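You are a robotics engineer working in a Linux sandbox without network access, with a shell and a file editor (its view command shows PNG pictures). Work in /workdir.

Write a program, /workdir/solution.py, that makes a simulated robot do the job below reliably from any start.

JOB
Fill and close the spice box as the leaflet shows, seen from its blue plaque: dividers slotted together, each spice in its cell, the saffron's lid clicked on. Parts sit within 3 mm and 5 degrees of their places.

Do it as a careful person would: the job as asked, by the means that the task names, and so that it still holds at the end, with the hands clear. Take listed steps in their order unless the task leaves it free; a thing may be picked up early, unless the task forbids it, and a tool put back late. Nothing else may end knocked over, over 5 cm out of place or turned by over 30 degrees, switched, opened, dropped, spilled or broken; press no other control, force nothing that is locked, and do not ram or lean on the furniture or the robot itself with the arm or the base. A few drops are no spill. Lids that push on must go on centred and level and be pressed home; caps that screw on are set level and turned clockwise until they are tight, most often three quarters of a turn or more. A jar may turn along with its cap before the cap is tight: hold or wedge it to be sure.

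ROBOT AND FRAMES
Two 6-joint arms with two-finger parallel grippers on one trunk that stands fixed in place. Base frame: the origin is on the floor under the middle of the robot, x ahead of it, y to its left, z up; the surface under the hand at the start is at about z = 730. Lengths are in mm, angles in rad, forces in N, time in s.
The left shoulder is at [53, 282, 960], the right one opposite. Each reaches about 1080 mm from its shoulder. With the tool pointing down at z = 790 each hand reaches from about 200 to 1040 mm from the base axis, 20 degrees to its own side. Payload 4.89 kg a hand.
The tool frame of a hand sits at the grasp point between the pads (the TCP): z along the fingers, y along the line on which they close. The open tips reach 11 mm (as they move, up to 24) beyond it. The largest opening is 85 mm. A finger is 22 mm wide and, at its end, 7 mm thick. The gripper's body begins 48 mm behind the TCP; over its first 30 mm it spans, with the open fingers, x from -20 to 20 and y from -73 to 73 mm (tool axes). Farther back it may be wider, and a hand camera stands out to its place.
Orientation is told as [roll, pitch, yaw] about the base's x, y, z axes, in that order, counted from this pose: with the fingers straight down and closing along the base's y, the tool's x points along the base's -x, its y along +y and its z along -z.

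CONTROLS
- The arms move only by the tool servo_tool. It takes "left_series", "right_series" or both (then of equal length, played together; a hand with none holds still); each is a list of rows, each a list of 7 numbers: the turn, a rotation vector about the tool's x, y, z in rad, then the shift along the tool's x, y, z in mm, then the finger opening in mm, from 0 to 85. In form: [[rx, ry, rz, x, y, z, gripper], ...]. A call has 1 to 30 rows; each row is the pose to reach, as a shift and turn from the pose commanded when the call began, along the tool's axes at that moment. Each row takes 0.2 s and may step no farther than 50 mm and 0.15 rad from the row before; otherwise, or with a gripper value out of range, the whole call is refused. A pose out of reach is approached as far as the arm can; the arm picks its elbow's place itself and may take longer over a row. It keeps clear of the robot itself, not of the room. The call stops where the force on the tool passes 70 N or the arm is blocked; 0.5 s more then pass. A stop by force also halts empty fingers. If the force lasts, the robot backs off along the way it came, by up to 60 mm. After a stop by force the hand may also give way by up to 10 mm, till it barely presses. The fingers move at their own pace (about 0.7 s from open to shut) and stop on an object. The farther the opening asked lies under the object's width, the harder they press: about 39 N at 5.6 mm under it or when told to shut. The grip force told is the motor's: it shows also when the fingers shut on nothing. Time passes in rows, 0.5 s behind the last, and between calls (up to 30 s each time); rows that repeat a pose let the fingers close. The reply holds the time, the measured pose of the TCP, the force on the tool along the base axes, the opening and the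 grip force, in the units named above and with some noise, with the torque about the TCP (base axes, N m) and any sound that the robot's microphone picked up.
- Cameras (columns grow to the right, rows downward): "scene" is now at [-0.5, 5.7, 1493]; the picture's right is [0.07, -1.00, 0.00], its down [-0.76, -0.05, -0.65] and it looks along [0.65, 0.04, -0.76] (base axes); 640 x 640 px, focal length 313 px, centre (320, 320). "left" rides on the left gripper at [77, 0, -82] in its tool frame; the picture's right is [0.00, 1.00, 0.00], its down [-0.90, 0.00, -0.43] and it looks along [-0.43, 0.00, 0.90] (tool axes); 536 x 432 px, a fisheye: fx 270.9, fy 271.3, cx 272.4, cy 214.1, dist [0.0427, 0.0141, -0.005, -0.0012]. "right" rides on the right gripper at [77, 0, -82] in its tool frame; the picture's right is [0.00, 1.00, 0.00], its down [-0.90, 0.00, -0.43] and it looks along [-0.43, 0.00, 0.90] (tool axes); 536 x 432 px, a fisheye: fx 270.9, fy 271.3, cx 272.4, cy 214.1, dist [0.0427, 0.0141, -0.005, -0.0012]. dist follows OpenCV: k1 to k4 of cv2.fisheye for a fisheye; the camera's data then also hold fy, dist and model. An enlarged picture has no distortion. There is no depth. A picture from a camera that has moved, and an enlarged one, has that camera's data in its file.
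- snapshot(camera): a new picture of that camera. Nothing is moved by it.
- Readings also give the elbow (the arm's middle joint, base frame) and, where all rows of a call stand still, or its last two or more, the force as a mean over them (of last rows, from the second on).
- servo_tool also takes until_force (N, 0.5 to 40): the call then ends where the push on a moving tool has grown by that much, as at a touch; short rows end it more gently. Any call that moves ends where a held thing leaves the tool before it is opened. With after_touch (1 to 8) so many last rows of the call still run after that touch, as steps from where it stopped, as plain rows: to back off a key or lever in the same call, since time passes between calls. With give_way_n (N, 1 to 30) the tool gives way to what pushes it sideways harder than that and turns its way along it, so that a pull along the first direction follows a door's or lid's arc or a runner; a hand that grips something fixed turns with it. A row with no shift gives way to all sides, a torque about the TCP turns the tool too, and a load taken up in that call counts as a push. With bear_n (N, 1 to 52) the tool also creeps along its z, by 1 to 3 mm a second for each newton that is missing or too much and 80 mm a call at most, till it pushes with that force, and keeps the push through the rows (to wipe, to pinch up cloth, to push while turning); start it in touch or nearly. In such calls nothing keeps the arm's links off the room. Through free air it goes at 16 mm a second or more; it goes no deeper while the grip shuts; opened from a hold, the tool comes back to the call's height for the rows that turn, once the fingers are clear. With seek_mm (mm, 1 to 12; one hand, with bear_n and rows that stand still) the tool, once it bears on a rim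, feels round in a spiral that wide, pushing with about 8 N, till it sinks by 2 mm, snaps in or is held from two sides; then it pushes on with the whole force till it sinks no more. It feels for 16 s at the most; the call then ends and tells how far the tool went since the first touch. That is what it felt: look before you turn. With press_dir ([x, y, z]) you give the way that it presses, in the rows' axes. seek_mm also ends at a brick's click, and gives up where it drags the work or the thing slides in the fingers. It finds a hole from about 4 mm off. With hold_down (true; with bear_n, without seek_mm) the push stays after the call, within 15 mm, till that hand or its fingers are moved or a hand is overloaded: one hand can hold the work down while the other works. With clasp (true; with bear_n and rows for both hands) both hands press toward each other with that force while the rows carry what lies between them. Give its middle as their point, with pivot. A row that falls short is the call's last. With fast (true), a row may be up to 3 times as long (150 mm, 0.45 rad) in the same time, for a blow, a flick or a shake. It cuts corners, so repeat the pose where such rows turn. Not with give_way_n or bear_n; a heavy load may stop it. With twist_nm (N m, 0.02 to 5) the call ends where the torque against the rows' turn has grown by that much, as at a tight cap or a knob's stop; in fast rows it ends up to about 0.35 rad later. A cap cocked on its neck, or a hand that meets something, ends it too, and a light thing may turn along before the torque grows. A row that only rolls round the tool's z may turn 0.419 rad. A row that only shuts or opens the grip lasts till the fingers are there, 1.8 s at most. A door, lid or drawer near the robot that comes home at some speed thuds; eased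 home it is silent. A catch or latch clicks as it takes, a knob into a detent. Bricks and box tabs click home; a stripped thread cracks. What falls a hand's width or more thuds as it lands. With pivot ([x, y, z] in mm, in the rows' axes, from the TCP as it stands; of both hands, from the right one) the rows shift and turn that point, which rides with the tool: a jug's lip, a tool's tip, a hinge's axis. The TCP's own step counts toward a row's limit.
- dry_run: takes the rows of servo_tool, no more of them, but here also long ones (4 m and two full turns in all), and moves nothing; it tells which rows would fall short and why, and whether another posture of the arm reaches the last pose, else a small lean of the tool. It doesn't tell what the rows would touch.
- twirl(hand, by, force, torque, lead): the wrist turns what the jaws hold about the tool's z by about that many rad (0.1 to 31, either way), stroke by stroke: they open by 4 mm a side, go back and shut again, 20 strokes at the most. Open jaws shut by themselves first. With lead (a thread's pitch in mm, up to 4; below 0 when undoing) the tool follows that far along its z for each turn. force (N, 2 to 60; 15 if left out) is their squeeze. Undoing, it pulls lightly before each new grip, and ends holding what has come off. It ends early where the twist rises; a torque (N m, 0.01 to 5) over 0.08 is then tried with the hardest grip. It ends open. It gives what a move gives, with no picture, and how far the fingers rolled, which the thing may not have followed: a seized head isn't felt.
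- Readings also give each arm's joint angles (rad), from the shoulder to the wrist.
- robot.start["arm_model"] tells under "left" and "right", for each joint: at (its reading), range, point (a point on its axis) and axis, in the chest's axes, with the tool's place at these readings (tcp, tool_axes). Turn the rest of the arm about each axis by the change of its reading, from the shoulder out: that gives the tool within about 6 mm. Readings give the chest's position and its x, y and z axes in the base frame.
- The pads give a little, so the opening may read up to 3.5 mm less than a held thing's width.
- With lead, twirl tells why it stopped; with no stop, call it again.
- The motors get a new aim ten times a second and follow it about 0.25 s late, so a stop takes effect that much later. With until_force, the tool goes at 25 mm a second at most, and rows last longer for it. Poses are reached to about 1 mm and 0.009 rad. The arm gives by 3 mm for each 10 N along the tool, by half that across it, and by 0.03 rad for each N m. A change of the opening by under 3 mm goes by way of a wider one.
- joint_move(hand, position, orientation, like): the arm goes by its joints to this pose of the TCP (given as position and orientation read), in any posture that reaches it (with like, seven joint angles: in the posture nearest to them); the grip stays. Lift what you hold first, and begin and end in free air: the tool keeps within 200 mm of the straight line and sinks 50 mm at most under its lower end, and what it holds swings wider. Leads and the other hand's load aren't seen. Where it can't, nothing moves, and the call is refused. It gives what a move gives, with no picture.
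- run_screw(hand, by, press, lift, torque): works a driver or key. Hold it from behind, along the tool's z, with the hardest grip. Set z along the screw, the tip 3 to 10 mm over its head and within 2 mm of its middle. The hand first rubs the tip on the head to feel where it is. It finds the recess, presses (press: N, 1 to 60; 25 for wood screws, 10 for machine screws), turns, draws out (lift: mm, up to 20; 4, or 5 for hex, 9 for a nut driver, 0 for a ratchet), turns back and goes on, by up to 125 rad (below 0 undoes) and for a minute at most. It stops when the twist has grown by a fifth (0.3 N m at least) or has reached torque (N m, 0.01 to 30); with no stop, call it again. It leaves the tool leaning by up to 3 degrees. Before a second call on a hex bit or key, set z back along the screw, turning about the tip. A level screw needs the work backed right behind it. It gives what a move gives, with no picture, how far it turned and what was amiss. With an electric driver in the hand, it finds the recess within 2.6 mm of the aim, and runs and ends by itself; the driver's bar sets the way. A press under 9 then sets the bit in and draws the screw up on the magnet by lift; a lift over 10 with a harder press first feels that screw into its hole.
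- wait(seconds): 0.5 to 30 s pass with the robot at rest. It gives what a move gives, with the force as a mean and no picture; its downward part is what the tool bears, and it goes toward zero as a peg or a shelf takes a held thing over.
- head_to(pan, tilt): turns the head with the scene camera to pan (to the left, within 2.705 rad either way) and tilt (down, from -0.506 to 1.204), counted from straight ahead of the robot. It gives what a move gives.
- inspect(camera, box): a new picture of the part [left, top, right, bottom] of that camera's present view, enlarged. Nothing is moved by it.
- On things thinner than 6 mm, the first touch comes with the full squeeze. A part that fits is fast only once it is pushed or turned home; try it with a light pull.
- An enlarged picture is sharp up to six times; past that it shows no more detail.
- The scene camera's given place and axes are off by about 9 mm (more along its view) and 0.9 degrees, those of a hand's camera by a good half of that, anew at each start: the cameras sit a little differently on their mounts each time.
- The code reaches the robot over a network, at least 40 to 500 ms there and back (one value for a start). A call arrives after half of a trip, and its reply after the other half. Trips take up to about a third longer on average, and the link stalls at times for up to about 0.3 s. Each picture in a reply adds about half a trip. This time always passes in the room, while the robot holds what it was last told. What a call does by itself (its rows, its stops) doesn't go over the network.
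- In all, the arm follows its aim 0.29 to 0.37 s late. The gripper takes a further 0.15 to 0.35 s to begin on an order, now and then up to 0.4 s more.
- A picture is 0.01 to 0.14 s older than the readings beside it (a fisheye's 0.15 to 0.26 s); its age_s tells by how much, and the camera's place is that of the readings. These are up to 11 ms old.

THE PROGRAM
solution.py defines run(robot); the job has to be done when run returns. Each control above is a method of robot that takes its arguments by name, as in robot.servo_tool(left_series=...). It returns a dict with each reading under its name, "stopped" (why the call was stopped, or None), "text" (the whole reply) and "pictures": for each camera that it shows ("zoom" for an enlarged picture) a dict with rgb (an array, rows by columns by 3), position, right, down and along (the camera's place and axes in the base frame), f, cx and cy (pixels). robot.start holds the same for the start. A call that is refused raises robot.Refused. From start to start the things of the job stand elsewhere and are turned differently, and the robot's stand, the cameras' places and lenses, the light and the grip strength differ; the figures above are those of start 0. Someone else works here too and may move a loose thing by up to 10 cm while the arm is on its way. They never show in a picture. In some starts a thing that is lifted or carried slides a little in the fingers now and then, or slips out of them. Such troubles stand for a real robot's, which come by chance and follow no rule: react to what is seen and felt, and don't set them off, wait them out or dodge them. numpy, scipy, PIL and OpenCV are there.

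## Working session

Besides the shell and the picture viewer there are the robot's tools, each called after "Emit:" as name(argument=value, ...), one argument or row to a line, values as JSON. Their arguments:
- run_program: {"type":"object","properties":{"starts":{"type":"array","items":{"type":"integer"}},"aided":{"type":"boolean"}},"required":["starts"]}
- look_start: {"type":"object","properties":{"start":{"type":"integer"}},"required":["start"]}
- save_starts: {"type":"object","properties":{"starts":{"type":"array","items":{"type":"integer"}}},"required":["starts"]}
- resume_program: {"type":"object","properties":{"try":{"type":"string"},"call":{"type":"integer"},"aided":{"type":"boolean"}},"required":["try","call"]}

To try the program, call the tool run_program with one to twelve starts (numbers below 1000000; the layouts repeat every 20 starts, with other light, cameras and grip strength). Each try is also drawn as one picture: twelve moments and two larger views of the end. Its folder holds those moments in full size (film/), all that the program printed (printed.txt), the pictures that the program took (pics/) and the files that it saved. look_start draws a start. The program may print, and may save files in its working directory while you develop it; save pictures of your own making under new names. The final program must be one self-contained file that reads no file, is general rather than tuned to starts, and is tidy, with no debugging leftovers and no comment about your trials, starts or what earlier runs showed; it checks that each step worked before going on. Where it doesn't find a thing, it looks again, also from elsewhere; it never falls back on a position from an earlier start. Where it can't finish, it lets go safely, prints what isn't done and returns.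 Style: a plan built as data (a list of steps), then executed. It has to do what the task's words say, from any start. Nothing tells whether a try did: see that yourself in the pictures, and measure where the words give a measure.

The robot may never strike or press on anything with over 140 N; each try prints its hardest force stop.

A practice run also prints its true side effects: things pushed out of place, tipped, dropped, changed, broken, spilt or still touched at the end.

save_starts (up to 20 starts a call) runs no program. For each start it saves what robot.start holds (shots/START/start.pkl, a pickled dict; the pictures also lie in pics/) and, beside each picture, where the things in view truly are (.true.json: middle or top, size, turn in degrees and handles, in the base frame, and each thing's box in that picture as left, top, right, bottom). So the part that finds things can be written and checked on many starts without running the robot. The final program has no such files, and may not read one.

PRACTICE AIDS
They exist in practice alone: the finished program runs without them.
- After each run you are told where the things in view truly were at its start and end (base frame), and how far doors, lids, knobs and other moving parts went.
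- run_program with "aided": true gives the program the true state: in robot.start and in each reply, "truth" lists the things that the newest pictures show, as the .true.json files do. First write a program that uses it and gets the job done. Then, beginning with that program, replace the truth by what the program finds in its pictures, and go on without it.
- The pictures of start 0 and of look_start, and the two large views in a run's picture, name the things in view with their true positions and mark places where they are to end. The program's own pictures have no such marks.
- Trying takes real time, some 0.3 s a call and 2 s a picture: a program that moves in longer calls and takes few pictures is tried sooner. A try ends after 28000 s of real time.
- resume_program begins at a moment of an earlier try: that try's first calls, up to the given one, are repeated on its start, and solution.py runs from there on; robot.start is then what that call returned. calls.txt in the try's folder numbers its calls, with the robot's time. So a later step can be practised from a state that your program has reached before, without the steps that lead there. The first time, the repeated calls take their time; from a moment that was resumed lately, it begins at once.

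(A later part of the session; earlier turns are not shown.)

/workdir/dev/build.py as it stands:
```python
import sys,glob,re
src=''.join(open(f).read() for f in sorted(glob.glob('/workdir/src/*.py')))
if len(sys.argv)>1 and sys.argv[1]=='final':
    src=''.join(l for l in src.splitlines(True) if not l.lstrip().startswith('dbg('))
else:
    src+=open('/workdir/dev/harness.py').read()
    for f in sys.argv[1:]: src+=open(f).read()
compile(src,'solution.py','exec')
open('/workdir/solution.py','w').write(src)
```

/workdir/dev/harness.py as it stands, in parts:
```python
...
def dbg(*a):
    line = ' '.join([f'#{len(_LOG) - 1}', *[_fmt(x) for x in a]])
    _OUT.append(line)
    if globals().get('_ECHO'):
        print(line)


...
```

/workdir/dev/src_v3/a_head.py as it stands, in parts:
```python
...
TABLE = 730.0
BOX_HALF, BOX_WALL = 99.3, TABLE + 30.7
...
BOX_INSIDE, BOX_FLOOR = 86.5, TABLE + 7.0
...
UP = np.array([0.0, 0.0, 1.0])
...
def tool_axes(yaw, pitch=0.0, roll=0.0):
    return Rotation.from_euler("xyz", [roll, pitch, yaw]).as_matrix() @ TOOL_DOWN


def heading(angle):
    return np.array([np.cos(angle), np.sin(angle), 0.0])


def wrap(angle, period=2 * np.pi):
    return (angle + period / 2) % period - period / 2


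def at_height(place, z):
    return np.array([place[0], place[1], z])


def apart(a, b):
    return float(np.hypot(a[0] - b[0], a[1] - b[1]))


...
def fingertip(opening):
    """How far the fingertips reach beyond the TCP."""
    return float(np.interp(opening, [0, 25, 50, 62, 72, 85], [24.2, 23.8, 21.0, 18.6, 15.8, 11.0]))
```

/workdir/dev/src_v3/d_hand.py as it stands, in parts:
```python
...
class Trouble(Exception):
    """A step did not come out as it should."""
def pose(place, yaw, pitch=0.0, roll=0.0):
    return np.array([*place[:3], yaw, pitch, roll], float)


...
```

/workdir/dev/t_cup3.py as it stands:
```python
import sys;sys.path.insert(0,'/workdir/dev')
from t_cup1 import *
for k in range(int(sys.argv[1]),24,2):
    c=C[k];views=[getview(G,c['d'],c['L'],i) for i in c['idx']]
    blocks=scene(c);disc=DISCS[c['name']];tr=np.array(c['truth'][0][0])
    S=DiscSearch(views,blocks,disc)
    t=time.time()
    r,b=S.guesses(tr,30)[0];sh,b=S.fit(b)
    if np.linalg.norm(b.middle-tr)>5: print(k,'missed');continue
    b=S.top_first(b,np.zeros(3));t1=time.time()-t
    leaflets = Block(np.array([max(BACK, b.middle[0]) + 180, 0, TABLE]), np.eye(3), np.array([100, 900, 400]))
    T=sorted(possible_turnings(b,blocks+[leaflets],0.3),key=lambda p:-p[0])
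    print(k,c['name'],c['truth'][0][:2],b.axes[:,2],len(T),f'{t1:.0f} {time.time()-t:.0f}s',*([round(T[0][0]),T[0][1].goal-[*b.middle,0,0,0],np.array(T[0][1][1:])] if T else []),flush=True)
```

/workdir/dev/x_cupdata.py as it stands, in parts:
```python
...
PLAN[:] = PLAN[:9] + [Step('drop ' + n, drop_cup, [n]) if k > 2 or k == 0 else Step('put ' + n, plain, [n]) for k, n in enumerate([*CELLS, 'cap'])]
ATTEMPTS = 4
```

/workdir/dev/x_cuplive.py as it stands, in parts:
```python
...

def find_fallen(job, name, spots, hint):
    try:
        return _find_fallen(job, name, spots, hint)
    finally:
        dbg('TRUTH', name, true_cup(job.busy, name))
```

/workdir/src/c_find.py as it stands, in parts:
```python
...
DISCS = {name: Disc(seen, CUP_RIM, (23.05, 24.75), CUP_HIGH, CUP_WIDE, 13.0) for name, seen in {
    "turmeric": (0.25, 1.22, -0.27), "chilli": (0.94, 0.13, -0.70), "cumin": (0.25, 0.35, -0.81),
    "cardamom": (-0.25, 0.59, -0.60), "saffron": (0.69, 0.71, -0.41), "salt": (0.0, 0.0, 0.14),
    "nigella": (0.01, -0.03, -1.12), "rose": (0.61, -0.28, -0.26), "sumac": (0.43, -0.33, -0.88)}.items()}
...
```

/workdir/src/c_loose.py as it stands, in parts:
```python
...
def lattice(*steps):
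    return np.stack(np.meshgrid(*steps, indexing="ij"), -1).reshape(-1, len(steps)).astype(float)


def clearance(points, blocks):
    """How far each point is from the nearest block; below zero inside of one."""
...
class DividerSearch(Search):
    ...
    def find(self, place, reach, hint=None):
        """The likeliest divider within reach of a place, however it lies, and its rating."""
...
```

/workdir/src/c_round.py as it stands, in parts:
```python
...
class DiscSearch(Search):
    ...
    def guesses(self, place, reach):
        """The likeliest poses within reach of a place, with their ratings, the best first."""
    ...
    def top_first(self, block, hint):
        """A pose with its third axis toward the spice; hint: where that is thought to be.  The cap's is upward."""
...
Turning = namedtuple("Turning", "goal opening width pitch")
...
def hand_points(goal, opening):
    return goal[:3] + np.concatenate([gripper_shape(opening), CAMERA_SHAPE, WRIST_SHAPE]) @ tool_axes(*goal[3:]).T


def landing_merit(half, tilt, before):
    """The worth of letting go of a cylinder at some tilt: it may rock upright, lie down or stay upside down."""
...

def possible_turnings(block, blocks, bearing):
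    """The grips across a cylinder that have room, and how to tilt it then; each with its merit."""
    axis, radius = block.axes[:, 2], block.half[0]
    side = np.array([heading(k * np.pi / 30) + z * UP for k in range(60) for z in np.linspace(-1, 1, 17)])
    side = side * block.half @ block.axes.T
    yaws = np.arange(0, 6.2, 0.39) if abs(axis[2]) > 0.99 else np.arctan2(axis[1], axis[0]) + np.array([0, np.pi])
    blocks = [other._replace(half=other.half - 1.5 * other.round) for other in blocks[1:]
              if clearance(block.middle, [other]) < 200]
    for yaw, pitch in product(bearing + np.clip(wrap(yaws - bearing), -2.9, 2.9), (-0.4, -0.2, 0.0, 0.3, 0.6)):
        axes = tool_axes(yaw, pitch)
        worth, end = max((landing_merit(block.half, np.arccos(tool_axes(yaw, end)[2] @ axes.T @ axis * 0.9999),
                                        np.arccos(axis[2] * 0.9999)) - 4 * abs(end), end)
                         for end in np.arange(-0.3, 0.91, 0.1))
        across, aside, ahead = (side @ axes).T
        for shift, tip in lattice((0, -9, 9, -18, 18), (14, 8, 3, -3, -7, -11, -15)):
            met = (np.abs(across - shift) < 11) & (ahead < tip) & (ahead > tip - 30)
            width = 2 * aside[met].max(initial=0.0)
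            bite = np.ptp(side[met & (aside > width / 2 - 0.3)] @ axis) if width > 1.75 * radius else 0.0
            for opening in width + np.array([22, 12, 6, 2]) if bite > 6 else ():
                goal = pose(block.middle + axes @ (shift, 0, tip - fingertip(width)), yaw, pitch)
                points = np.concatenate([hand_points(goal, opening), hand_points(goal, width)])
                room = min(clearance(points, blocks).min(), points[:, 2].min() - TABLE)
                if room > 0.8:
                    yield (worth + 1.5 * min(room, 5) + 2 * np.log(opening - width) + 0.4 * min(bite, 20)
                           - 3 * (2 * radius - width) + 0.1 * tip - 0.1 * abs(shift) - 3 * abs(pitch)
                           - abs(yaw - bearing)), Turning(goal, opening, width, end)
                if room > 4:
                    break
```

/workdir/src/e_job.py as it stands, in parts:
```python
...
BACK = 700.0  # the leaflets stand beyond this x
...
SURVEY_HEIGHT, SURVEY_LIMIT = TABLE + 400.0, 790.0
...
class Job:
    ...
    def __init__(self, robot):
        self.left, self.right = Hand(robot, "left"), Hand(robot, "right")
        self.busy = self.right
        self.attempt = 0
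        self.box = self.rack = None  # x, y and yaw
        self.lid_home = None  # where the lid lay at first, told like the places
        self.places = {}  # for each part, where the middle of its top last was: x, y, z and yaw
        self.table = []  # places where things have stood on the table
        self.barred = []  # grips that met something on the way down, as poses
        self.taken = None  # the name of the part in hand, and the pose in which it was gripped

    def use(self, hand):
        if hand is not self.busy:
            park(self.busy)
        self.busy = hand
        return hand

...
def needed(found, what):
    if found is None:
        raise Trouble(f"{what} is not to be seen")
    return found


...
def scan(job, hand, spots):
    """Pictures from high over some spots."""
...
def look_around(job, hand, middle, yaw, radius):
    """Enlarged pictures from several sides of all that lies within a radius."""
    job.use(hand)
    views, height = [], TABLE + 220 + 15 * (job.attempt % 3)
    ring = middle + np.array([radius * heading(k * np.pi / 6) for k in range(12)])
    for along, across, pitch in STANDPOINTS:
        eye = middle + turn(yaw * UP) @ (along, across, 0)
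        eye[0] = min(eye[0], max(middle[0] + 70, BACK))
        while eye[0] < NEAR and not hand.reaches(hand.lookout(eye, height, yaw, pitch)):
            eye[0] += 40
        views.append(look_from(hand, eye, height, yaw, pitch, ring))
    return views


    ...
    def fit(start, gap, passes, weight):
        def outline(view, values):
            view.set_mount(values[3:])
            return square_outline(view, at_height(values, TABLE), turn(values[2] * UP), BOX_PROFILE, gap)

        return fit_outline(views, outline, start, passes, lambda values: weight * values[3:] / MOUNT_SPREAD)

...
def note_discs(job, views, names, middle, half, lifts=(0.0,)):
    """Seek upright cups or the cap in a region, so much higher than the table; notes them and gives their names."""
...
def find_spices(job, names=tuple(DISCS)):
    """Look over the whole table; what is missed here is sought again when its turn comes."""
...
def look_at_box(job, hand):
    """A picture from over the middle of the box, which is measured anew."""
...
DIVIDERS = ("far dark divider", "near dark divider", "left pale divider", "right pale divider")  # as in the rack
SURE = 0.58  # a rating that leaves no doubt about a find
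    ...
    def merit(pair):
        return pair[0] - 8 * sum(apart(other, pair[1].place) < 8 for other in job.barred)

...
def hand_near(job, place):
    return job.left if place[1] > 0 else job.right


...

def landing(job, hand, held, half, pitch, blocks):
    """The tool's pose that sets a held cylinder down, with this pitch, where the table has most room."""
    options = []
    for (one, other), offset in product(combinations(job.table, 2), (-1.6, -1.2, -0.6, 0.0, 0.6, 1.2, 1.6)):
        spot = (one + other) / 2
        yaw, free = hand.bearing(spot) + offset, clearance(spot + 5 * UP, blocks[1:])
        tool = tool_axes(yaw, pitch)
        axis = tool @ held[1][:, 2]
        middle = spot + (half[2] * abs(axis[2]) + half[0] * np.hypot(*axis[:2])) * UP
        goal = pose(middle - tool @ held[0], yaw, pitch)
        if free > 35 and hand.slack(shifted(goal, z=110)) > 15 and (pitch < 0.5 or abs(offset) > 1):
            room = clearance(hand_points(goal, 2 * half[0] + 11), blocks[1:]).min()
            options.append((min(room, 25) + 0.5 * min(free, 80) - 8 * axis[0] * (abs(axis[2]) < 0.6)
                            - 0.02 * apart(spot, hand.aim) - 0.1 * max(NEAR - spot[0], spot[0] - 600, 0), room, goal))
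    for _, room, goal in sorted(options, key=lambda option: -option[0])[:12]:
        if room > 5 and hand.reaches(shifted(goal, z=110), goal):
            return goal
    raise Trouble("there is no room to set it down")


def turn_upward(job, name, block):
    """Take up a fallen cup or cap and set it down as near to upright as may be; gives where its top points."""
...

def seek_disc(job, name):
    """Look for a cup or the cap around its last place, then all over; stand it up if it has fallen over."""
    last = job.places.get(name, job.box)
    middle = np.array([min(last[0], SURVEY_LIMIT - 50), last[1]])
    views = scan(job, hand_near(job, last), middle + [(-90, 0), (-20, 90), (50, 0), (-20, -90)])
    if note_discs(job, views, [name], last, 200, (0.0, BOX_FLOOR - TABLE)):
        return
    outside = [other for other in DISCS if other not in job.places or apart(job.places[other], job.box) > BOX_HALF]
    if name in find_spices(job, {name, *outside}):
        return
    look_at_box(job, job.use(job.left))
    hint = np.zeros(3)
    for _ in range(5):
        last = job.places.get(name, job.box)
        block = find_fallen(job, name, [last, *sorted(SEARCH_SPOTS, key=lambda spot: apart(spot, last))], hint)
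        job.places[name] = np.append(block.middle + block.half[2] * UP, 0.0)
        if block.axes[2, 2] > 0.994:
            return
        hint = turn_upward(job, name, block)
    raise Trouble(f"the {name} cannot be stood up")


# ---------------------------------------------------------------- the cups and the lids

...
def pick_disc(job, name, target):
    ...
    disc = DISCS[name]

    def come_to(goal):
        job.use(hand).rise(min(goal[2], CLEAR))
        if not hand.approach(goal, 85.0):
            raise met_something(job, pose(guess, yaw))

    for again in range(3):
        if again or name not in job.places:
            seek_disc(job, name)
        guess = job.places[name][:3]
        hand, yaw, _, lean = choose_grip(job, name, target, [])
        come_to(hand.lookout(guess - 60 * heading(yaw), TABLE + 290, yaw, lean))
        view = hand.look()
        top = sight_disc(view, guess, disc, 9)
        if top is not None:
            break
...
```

View /workdir/tmp/m.png

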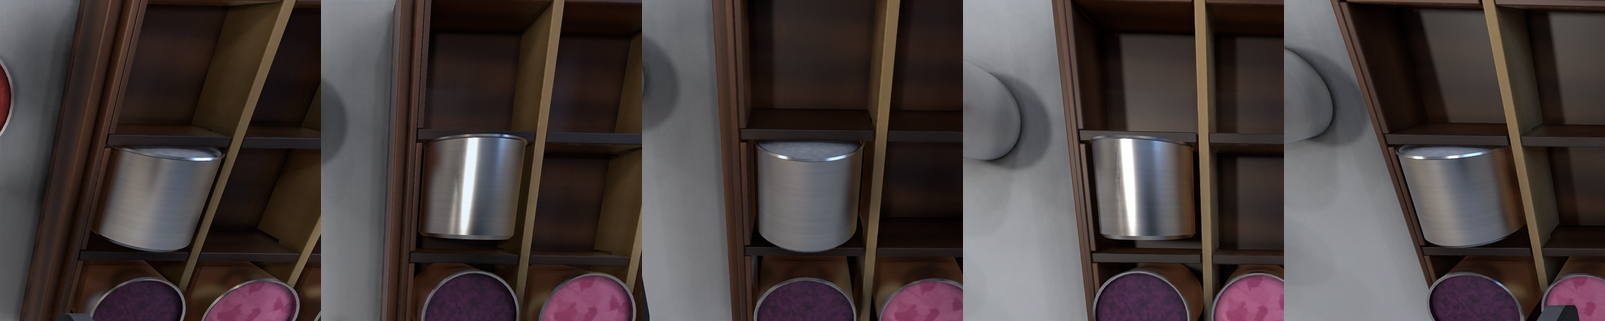

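```bash
cd /workdir && python3 - <<'E'
p='src/c_round.py';s=open(p).read()
i=s.index('def possible_turnings')
s=s[:i]+'''def possible_turnings(block, blocks, bearing):
    """The grips across a cylinder or on its ends that have room, and how to tilt it then; each with its merit."""
    axis, (across_it, _, lengthwise) = block.axes[:, 2], 2 * block.half
    side = np.array([heading(k * np.pi / 30) + z * UP for k in range(60) for z in np.linspace(-1, 1, 17)])
    side = side * block.half @ block.axes.T
    ways = [(k * np.pi / 8, across_it) for k in range(0, 16, 1 if abs(axis[2]) > 0.99 else 8)]
    ways += [(np.pi / 2, lengthwise), (-np.pi / 2, lengthwise)] * int(abs(axis[2]) < 0.2)
    blocks = [other._replace(half=other.half - 1.5 * other.round) for other in blocks[1:]
              if clearance(block.middle, [other]) < 200]
    for (angle, width), pitch in product(ways, (-0.4, -0.2, 0.0, 0.3, 0.6)):
        yaw = bearing + np.clip(wrap(np.arctan2(axis[1], axis[0]) + angle - bearing), -2.9, 2.9)
        axes = tool_axes(yaw, pitch)
        worth, end = max((landing_merit(block.half, np.arccos(tool_axes(yaw, end)[2] @ axes.T @ axis * 0.9999),
                                        np.arccos(axis[2] * 0.9999)) - 4 * abs(end), end)
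                         for end in np.arange(-0.3, 0.91, 0.1))
        across, aside, ahead = (side @ axes).T
        for shift, tip in lattice((0, -9, 9, -18, 18), (14, 8, 3, -3, -7, -11, -15)):
            pad = (np.abs(across - shift) < 11) & (ahead < tip - 4) & (ahead > tip - 30)
            bite = np.linalg.norm(side[pad & (np.abs(aside) > width / 2 - 0.5)].std(0) * [1, 1, 1]) if pad.any() else 0.0
            for opening in width + np.array([22, 12, 6, 2]) if bite > 6 else ():
                goal = pose(block.middle + axes @ (shift, 0, tip - fingertip(width)), yaw, pitch)
                points = np.concatenate([hand_points(goal, opening), hand_points(goal, width)])
                room = min(clearance(points, blocks).min(), points[:, 2].min() - TABLE)
                if room > 0.8:
                    yield (worth + 1.5 * min(room, 5) + 2 * np.log(opening - width) + 0.4 * min(bite, 20) + 0.1 * tip
                           - 0.1 * abs(shift) - 3 * abs(pitch) - abs(yaw - bearing)), Turning(goal, opening, width, end)
                if room > 4:
                    break
'''
s=s.replace('''            pad = (np.abs(across - shift) < 11) & (ahead < tip - 4) & (ahead > tip - 30)
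            bite = np.linalg.norm(side[pad & (np.abs(aside) > width / 2 - 0.5)].std(0) * [1, 1, 1]) if pad.any() else 0.0
''','''            met = (np.abs(across - shift) < 11) & (np.abs(ahead - tip + 17) < 13) & (np.abs(aside) > width / 2 - 0.3)
            bite = np.hypot(np.ptp(across[met]), np.ptp(ahead[met])) if met.any() else 0.0
''')
s=s.replace('if bite > 6 else ()','if bite > 9 else ()')
open(p,'w').write(s)

p='src/e_job.py';s=open(p).read()
s=s.replace('''        self.barred = []  # grips''','''        self.fallen = {}  # for each cup that has fallen over, where its top is thought to point
        self.barred = []  # grips''')
s=s.replace('''    ring = middle + np.array([radius * heading(k * np.pi / 6) for k in range(12)])
''','''    ring = middle + np.array([radius * heading(k * np.pi / 6) for k in range(12)])
    farthest = max(BACK, *(place[0] - 90 for place in (job.lid_home, *job.table)))
''')
s=s.replace("eye[0] = min(eye[0], max(middle[0] + 70, BACK))","eye[0] = min(eye[0], farthest)")
i=s.index('def find_fallen');j=s.index('def landing(')
s=s[:i]+'''def find_fallen(job, name):
    """A cup or the cap, however it lies: near its last place, else anywhere on the table."""
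    def search(place, radius):
        views = look_around(job, hand_near(job, place), at_height(place, TABLE + 30), 0.0, radius)
        return DiscSearch(views, job.blocks(len(DIVIDERS), name), DISCS[name])

    last, finds = job.places.get(name, job.box), [(0.45, None, None)]
    for spot in (last, *sorted(SEARCH_SPOTS, key=lambda spot: apart(spot, last))):
        for rating, guess in search(spot, 170).guesses(spot, 160)[:3]:
            dbg('guess', name, rating, guess.middle, guess.axes[:, 2])
            if rating > 0.26:
                close = search(guess.middle, 80)
                rating, block = close.guesses(guess.middle, 30)[0]
                share, block = close.fit(block)
                dbg('close', name, rating, share, block.middle, block.axes[:, 2])
                if rating + share > SURE:
                    return close.top_first(block, job.fallen.get(name, 0 * UP))
                finds.append((rating + share, close, block))
    _, close, block = max(finds, key=lambda find: find[0])
    return needed(close, f"the {name}").top_first(block, job.fallen.get(name, 0 * UP))


'''+s[j:]
i=s.index('def seek_disc');j=s.index('# ---------------------------------------------------------------- the cups and the lids')
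s=s[:i]+'''def seek_upright(job, name):
    """Look for a standing cup or cap around its last place, then all over; tells whether it is found."""
    last = job.places.get(name, job.box)
    middle = np.array([min(last[0], SURVEY_LIMIT - 50), last[1]])
    views = scan(job, hand_near(job, last), middle + [(-90, 0), (-20, 90), (50, 0), (-20, -90)])
    outside = [other for other in DISCS if other not in job.places or apart(job.places[other], job.box) > BOX_HALF]
    return name in (note_discs(job, views, [name], last, 200, (0.0, BOX_FLOOR - TABLE))
                    or find_spices(job, {name, *outside}))


def seek_disc(job, name):
    """Find a cup or the cap that is not where it was, and stand it up if it has fallen over."""
    if name not in job.fallen and seek_upright(job, name):
        return
    look_at_box(job, job.use(job.left))
    for _ in range(5):
        block = find_fallen(job, name)
        job.places[name] = np.append(block.middle + block.half[2] * UP, 0.0)
        job.fallen[name] = block.axes[:, 2]
        if block.axes[2, 2] > 0.994:
            del job.fallen[name]
            return
        job.fallen[name] = turn_upward(job, name, block)
    raise Trouble(f"the {name} cannot be stood up")


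'''+s[j:]
s=s.replace("if again or name not in job.places:","if again or name not in job.places or name in job.fallen:")
open(p,'w').write(s)
p='dev/x_cuplive.py';s=open(p).read()
s=s.replace("name, spots, hint","name")
s+='''

ATTEMPTS = 4
SEARCH_SPOTS = SEARCH_SPOTS[[1, 4]]
'''
open(p,'w').write(s)
E
(OMP_NUM_THREADS=1 python3 dev/t_cup3.py 0 > tmp/a.txt & OMP_NUM_THREADS=1 python3 dev/t_cup3.py 1 > tmp/b.txt; wait); sort -n tmp/a.txt tmp/b.txt
```

```text
0 sumac ([616.0, 10.0, 773.0], 34) [-0.49  0.28  0.83] 142 6 9s 47 [-4.18  2.35 23.68 -0.51 -0.2   0.  ] [70.6 48.6  0.4]
1 cardamom ([528.0, -98.0, 754.0], 90) [ 0.1  -0.99  0.04] 459 4 6s 44 [ 0.27 -2.77  6.59  1.67 -0.4   0.  ] [70.6 48.6  0.9]
2 cumin ([561.0, 7.0, 772.0], 49) [0.   0.75 0.67] 137 6 9s 45 [ 0.02  9.41 22.25 -1.57 -0.4   0.  ] [70.6 48.6  0.4]
3 turmeric ([581.0, -75.0, 754.0], 90) [0.5  0.86 0.04] 433 5 10s 37 [ 6.26 10.73 16.01 -2.1  -0.2   0.  ] [54.6 48.6  0.9]
4 sumac ([701.0, -97.0, 754.0], 90) [ 1.   -0.03  0.02] 569 4 9s 22 [ 0.    0.    7.16 -0.03  0.    0.  ] [70.6 48.6  0. ]
5 cardamom ([650.0, -97.0, 754.0], 90) [ 0.04 -1.    0.05] 403 3 6s 44 [ 0.11 -2.79  6.59  1.61 -0.4   0.  ] [70.6 48.6  0.9]
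6 missed
7 chilli ([660.0, -90.0, 754.0], 90) [ 0.12 -0.99 -0.02] 394 4 8s 43 [ 0.32 -2.77  6.59  1.69 -0.4   0.  ] [70.6 48.6  0.9]
8 salt ([570.0, -85.0, 772.0], 42) [0.04 0.72 0.69] 115 5 8s 40 [ 0.79 15.88 23.24  1.52  0.6   0.  ] [50.6 48.6 -0.2]
9 saffron ([515.0, -25.0, 761.0], 90) [-1.   -0.03  0.01] 180 7 18s 19 [ 0.    0.   32.45  1.6   0.    0.  ] [68. 46.  0.]
10 cardamom ([510.0, -82.0, 761.0], 90) [-0.03 -1.   -0.03] 192 6 12s 20 [ 0.    0.   32.45 -0.03  0.    0.  ] [68. 46.  0.]
11 missed
12 cumin ([509.0, 58.0, 761.0], 90) [-1.    0.05  0.03] 204 7 15s 16 [ 0.    0.   36.45  1.52  0.    0.  ] [52. 46.  0.]
13 sumac ([708.0, -156.0, 753.0], 180) [-0.01 -0.01 -1.  ] 533 5 23s 25 [-2.32 -1.54  6.59  0.59 -0.4   0.  ] [70.6 48.6  0.9]
14 chilli ([588.0, -73.0, 753.0], 180) [ 0.  0. -1.] 1591 4 10s 24 [-4.85 -1.65 12.12  0.33 -0.4   0.  ] [70.6 48.6  0.9]
15 cap ([702.0, 137.0, 755.0], 54) [ 0.83 -0.07  0.55] 17 5 7s 41 [ 8.97 -0.72  6.2  -0.08  0.    0.  ] [76.  54.  -0.3]
16 chilli ([606.0, -133.0, 754.0], 90) [-0.02 -1.    0.04] 458 3 5s 44 [-0.12 -5.12 12.12  1.55 -0.4   0.  ] [70.6 48.6  0.9]
17 saffron ([722.0, -42.0, 754.0], 90) [ 0.11 -0.99  0.04] 372 4 8s 38 [-0.59  5.47 10.1   1.68 -0.4   0.  ] [50.6 48.6  0.9]
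18 cumin ([661.0, 118.0, 772.0], 46) [0.71 0.01 0.7 ] 67 6 9s 45 [ 7.14  0.14 23.08  0.02  0.3   0.  ] [70.6 48.6 -0.3]
19 missed
20 turmeric ([731.0, -21.0, 754.0], 90) [ 0.02 -1.    0.03] 417 5 11s 42 [ 0.06 -2.79  6.59  1.59 -0.4   0.  ] [60.6 48.6  0.9]
21 cap ([728.0, 24.0, 775.0], 50) [ 0.02 -0.77  0.64] 82 6 8s 41 [ 0.    0.   17.2   1.59  0.    0.  ] [60.  54.   0.9]
22 saffron ([633.0, -121.0, 753.0], 180) [-0.    0.06 -1.  ] 1091 5 29s 24 [-3.75  3.49 12.12 -0.75 -0.4   0.  ] [70.6 48.6  0.9]
23 turmeric ([573.0, -125.0, 765.0], 180) [-0.02 -0.02 -1.  ] 1578 6 14s 25 [-2.61 -0.97  6.59  0.35 -0.4   0.  ] [70.6 48.6  0.9]
```

```bash
cd /workdir && python3 dev/build.py dev/x_cuplive.py
```

```text
(no output)
```

Emit:
run_program(
  starts=[60,61,63,64],
  aided=true,
)

```text
start 60: the program ran to its end; ended at 3127 s after 1408 calls; force stops 0; side effects: none; picture: runs/029_start60/film.png
truly, at the start (base frame, mm): spice box middle [619.0, 70.0, 748.0], turned -90.0 degrees; dark divider middle [423.0, 343.0, 750.0], turned -129.0 degrees; dark divider middle [447.0, 324.0, 750.0], turned -129.0 degrees; pale divider middle [470.0, 306.0, 750.0], turned -129.0 degrees; pale divider middle [494.0, 287.0, 750.0], turned -129.0 degrees; turmeric cup middle [597.0, -240.0, 753.0], turned 123.0 degrees; chilli cup middle [594.0, -316.0, 753.0], turned 83.0 degrees; cumin cup middle [446.0, -164.0, 753.0], turned 38.0 degrees; cardamom cup middle [544.0, -104.0, 753.0], turned -25.0 degrees; saffron cup middle [498.0, -242.0, 753.0], turned -6.0 degrees; salt cup middle [725.0, -103.0, 753.0], turned 179.0 degrees; nigella cup middle [445.0, 117.0, 753.0], turned 5.0 degrees; rose petal cup middle [766.0, 175.0, 753.0], turned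 -20.0 degrees; sumac cup middle [672.0, -174.0, 753.0], turned -5.0 degrees; spice box lid middle [810.0, 358.0, 761.0], turned -87.0 degrees; saffron cup lid middle [718.0, -289.0, 736.0], turned 111.0 degrees
truly, at the end (base frame, mm): spice box middle [619.0, 69.0, 748.0], turned -90.0 degrees; dark divider middle [650.0, 69.0, 752.0], turned -90.0 degrees; dark divider middle [591.0, 70.0, 752.0], turned 90.0 degrees; pale divider middle [620.0, 99.0, 752.0], turned 180.0 degrees; pale divider middle [620.0, 40.0, 752.0], turned 180.0 degrees; turmeric cup middle [561.0, 128.0, 760.0], turned -176.0 degrees; chilli cup middle [560.0, 69.0, 760.0], turned -5.0 degrees; cumin cup middle [560.0, 9.0, 760.0], turned 104.0 degrees; cardamom cup middle [619.0, 127.0, 760.0], turned 58.0 degrees; saffron cup middle [619.0, 68.0, 760.0], turned 167.0 degrees; salt cup middle [623.0, 10.0, 760.0], turned -131.0 degrees; nigella cup middle [678.0, 127.0, 760.0], turned 50.0 degrees; rose petal cup middle [678.0, 69.0, 760.0], turned 25.0 degrees; sumac cup middle [678.0, 9.0, 760.0], turned 22.0 degrees; spice box lid middle [810.0, 358.0, 761.0], turned -87.0 degrees; saffron cup lid middle [622.0, -100.0, 736.0], turned -152.0 degrees
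put the sumac in its cell: lost
put the salt in its cell: lost
put the saffron in its cell: lost
put the saffron in its cell: the hand met something on its way down
put the cardamom in its cell: lost
put the cumin in its cell: lost
put the chilli in its cell: lost
put the turmeric in its cell: lost
click the saffron's lid on: lost
click the saffron's lid on: the cap is not to be seen
click the saffron's lid on: the cap is not to be seen
click the saffron's lid on: the cap is not to be seen
Not done: click the saffron's lid on; centre the cups; close the box

start 61: the program ran to its end; ended at 2977 s after 1443 calls; force stops 0; side effects: none; picture: runs/029_start61/film.png
truly, at the start (base frame, mm): spice box middle [658.0, 77.0, 748.0], turned -86.0 degrees; dark divider middle [601.0, 347.0, 750.0], turned -110.0 degrees; dark divider middle [629.0, 337.0, 750.0], turned -110.0 degrees; pale divider middle [657.0, 327.0, 750.0], turned -110.0 degrees; pale divider middle [686.0, 316.0, 750.0], turned -110.0 degrees; turmeric cup middle [490.0, -159.0, 753.0], turned 152.0 degrees; chilli cup middle [813.0, -126.0, 753.0], turned 100.0 degrees; cumin cup middle [728.0, -263.0, 753.0], turned -58.0 degrees; cardamom cup middle [630.0, -217.0, 753.0], turned 111.0 degrees; saffron cup middle [626.0, -93.0, 753.0], turned 96.0 degrees; salt cup middle [478.0, -68.0, 753.0], turned 153.0 degrees; nigella cup middle [497.0, 122.0, 753.0], turned -89.0 degrees; rose petal cup middle [421.0, -246.0, 753.0], turned -179.0 degrees; sumac cup middle [716.0, -134.0, 753.0], turned -180.0 degrees; spice box lid middle [864.0, 354.0, 761.0], turned -10.0 degrees; saffron cup lid middle [825.0, 69.0, 736.0], turned -67.0 degrees
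truly, at the end (base frame, mm): spice box middle [658.0, 78.0, 748.0], turned -86.0 degrees; dark divider middle [688.0, 81.0, 752.0], turned 94.0 degrees; dark divider middle [629.0, 76.0, 752.0], turned 94.0 degrees; pale divider middle [656.0, 108.0, 752.0], turned -176.0 degrees; pale divider middle [661.0, 49.0, 752.0], turned -176.0 degrees; turmeric cup middle [595.0, 133.0, 760.0], turned -119.0 degrees; chilli cup middle [599.0, 73.0, 760.0], turned -163.0 degrees; cumin cup middle [604.0, 14.0, 760.0], turned -71.0 degrees; cardamom cup middle [654.0, 137.0, 760.0], turned 60.0 degrees; saffron cup middle [657.0, 78.0, 760.0], turned 127.0 degrees; salt cup middle [662.0, 19.0, 760.0], turned -124.0 degrees; nigella cup middle [711.0, 143.0, 760.0], turned -129.0 degrees; rose petal cup middle [717.0, 83.0, 760.0], turned -168.0 degrees; sumac cup middle [721.0, 23.0, 760.0], turned 31.0 degrees; spice box lid middle [659.0, 78.0, 791.0], turned 4.0 degrees; saffron cup lid middle [657.0, 78.0, 780.0], turned -24.0 degrees
put the sumac in its cell: lost
put the rose in its cell: the rose is not where it should be
put the salt in its cell: lost
put the saffron in its cell: lost
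put the cardamom in its cell: lost
put the cumin in its cell: lost
put the chilli in its cell: lost
put the turmeric in its cell: lost
click the saffron's lid on: lost
The box is filled and closed.

start 63: the program ran to its end; ended at 1783 s after 684 calls; force stops 0; side effects: none; picture: runs/029_start63/film.png
truly, at the start (base frame, mm): spice box middle [574.0, -27.0, 748.0], turned -92.0 degrees; dark divider middle [442.0, 244.0, 750.0], turned -111.0 degrees; dark divider middle [470.0, 234.0, 750.0], turned -111.0 degrees; pale divider middle [498.0, 223.0, 750.0], turned -111.0 degrees; pale divider middle [526.0, 212.0, 750.0], turned -111.0 degrees; turmeric cup middle [407.0, -352.0, 753.0], turned 80.0 degrees; chilli cup middle [409.0, -140.0, 753.0], turned -13.0 degrees; cumin cup middle [689.0, -279.0, 753.0], turned 0.0 degrees; cardamom cup middle [405.0, -44.0, 753.0], turned 132.0 degrees; saffron cup middle [507.0, -397.0, 753.0], turned -72.0 degrees; salt cup middle [590.0, -216.0, 753.0], turned 71.0 degrees; nigella cup middle [511.0, -309.0, 753.0], turned -97.0 degrees; rose petal cup middle [705.0, -170.0, 753.0], turned -177.0 degrees; sumac cup middle [322.0, -149.0, 753.0], turned 160.0 degrees; spice box lid middle [728.0, 217.0, 761.0], turned -170.0 degrees; saffron cup lid middle [725.0, 30.0, 736.0], turned 80.0 degrees
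truly, at the end (base frame, mm): spice box middle [596.0, -24.0, 748.0], turned -89.0 degrees; dark divider middle [626.0, -24.0, 752.0], turned -89.0 degrees; dark divider middle [568.0, -25.0, 752.0], turned -89.0 degrees; pale divider middle [596.0, 5.0, 752.0], turned -179.0 degrees; pale divider middle [597.0, -53.0, 752.0], turned -179.0 degrees; turmeric cup middle [407.0, -352.0, 753.0], turned 80.0 degrees; chilli cup middle [409.0, -140.0, 753.0], turned -13.0 degrees; cumin cup middle [689.0, -279.0, 753.0], turned 0.0 degrees; cardamom cup middle [405.0, -44.0, 753.0], turned 132.0 degrees; saffron cup middle [544.0, -81.0, 761.0], turned -87.0 degrees; salt cup middle [596.0, -85.0, 760.0], turned 98.0 degrees; nigella cup middle [651.0, 35.0, 760.0], turned -119.0 degrees; rose petal cup middle [653.0, -25.0, 760.0], turned -132.0 degrees; sumac cup middle [654.0, -85.0, 760.0], turned -95.0 degrees; spice box lid middle [728.0, 217.0, 761.0], turned -170.0 degrees; saffron cup lid middle [725.0, 30.0, 736.0], turned 80.0 degrees
put the sumac in its cell: lost
put the salt in its cell: lost
put the saffron in its cell: lost
put the saffron in its cell: the hand met something on its way down
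put the saffron in its cell: the fingers shut to 0 mm, not 46 mm
put the saffron in its cell: the fingers shut to 0 mm, not 46 mm
Not done: put the saffron in its cell; put the cardamom in its cell; put the cumin in its cell; put the chilli in its cell; put the turmeric in its cell; click the saffron's lid on; centre the cups; close the box

start 64: the program ran to its end; ended at 2972 s after 1254 calls; force stops 0; side effects: none; picture: runs/029_start64/film.png
truly, at the start (base frame, mm): spice box middle [574.0, 117.0, 748.0], turned -91.0 degrees; dark divider middle [444.0, 338.0, 750.0], turned -59.0 degrees; dark divider middle [470.0, 354.0, 750.0], turned -59.0 degrees; pale divider middle [496.0, 369.0, 750.0], turned -59.0 degrees; pale divider middle [521.0, 384.0, 750.0], turned -59.0 degrees; turmeric cup middle [612.0, -132.0, 753.0], turned -12.0 degrees; chilli cup middle [524.0, -45.0, 753.0], turned -28.0 degrees; cumin cup middle [337.0, -174.0, 753.0], turned -179.0 degrees; cardamom cup middle [270.0, 44.0, 753.0], turned -76.0 degrees; saffron cup middle [724.0, -224.0, 753.0], turned 84.0 degrees; salt cup middle [640.0, -46.0, 753.0], turned -94.0 degrees; nigella cup middle [513.0, -152.0, 753.0], turned -109.0 degrees; rose petal cup middle [422.0, 76.0, 753.0], turned 60.0 degrees; sumac cup middle [529.0, -256.0, 753.0], turned -43.0 degrees; spice box lid middle [821.0, 360.0, 761.0], turned 98.0 degrees; saffron cup lid middle [728.0, 48.0, 736.0], turned 95.0 degrees
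truly, at the end (base frame, mm): spice box middle [574.0, 115.0, 748.0], turned -91.0 degrees; dark divider middle [604.0, 115.0, 752.0], turned 89.0 degrees; dark divider middle [545.0, 116.0, 752.0], turned 89.0 degrees; pale divider middle [575.0, 145.0, 752.0], turned -1.0 degrees; pale divider middle [574.0, 86.0, 752.0], turned -1.0 degrees; turmeric cup middle [516.0, 177.0, 760.0], turned 6.0 degrees; chilli cup middle [515.0, 115.0, 760.0], turned -46.0 degrees; cumin cup middle [514.0, 58.0, 760.0], turned -106.0 degrees; cardamom cup middle [576.0, 174.0, 760.0], turned -156.0 degrees; saffron cup middle [575.0, 116.0, 760.0], turned -70.0 degrees; salt cup middle [574.0, 56.0, 760.0], turned 6.0 degrees; nigella cup middle [635.0, 172.0, 760.0], turned -65.0 degrees; rose petal cup middle [633.0, 113.0, 760.0], turned 102.0 degrees; sumac cup middle [632.0, 55.0, 760.0], turned -20.0 degrees; spice box lid middle [574.0, 115.0, 791.0], turned 89.0 degrees; saffron cup lid middle [575.0, 116.0, 780.0], turned -162.0 degrees
put the sumac in its cell: lost
put the rose in its cell: the part slipped out of the fingers
put the salt in its cell: lost
put the saffron in its cell: lost
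put the cardamom in its cell: lost
put the cumin in its cell: lost
put the chilli in its cell: lost
put the turmeric in its cell: lost
click the saffron's lid on: lost
The box is filled and closed.
```

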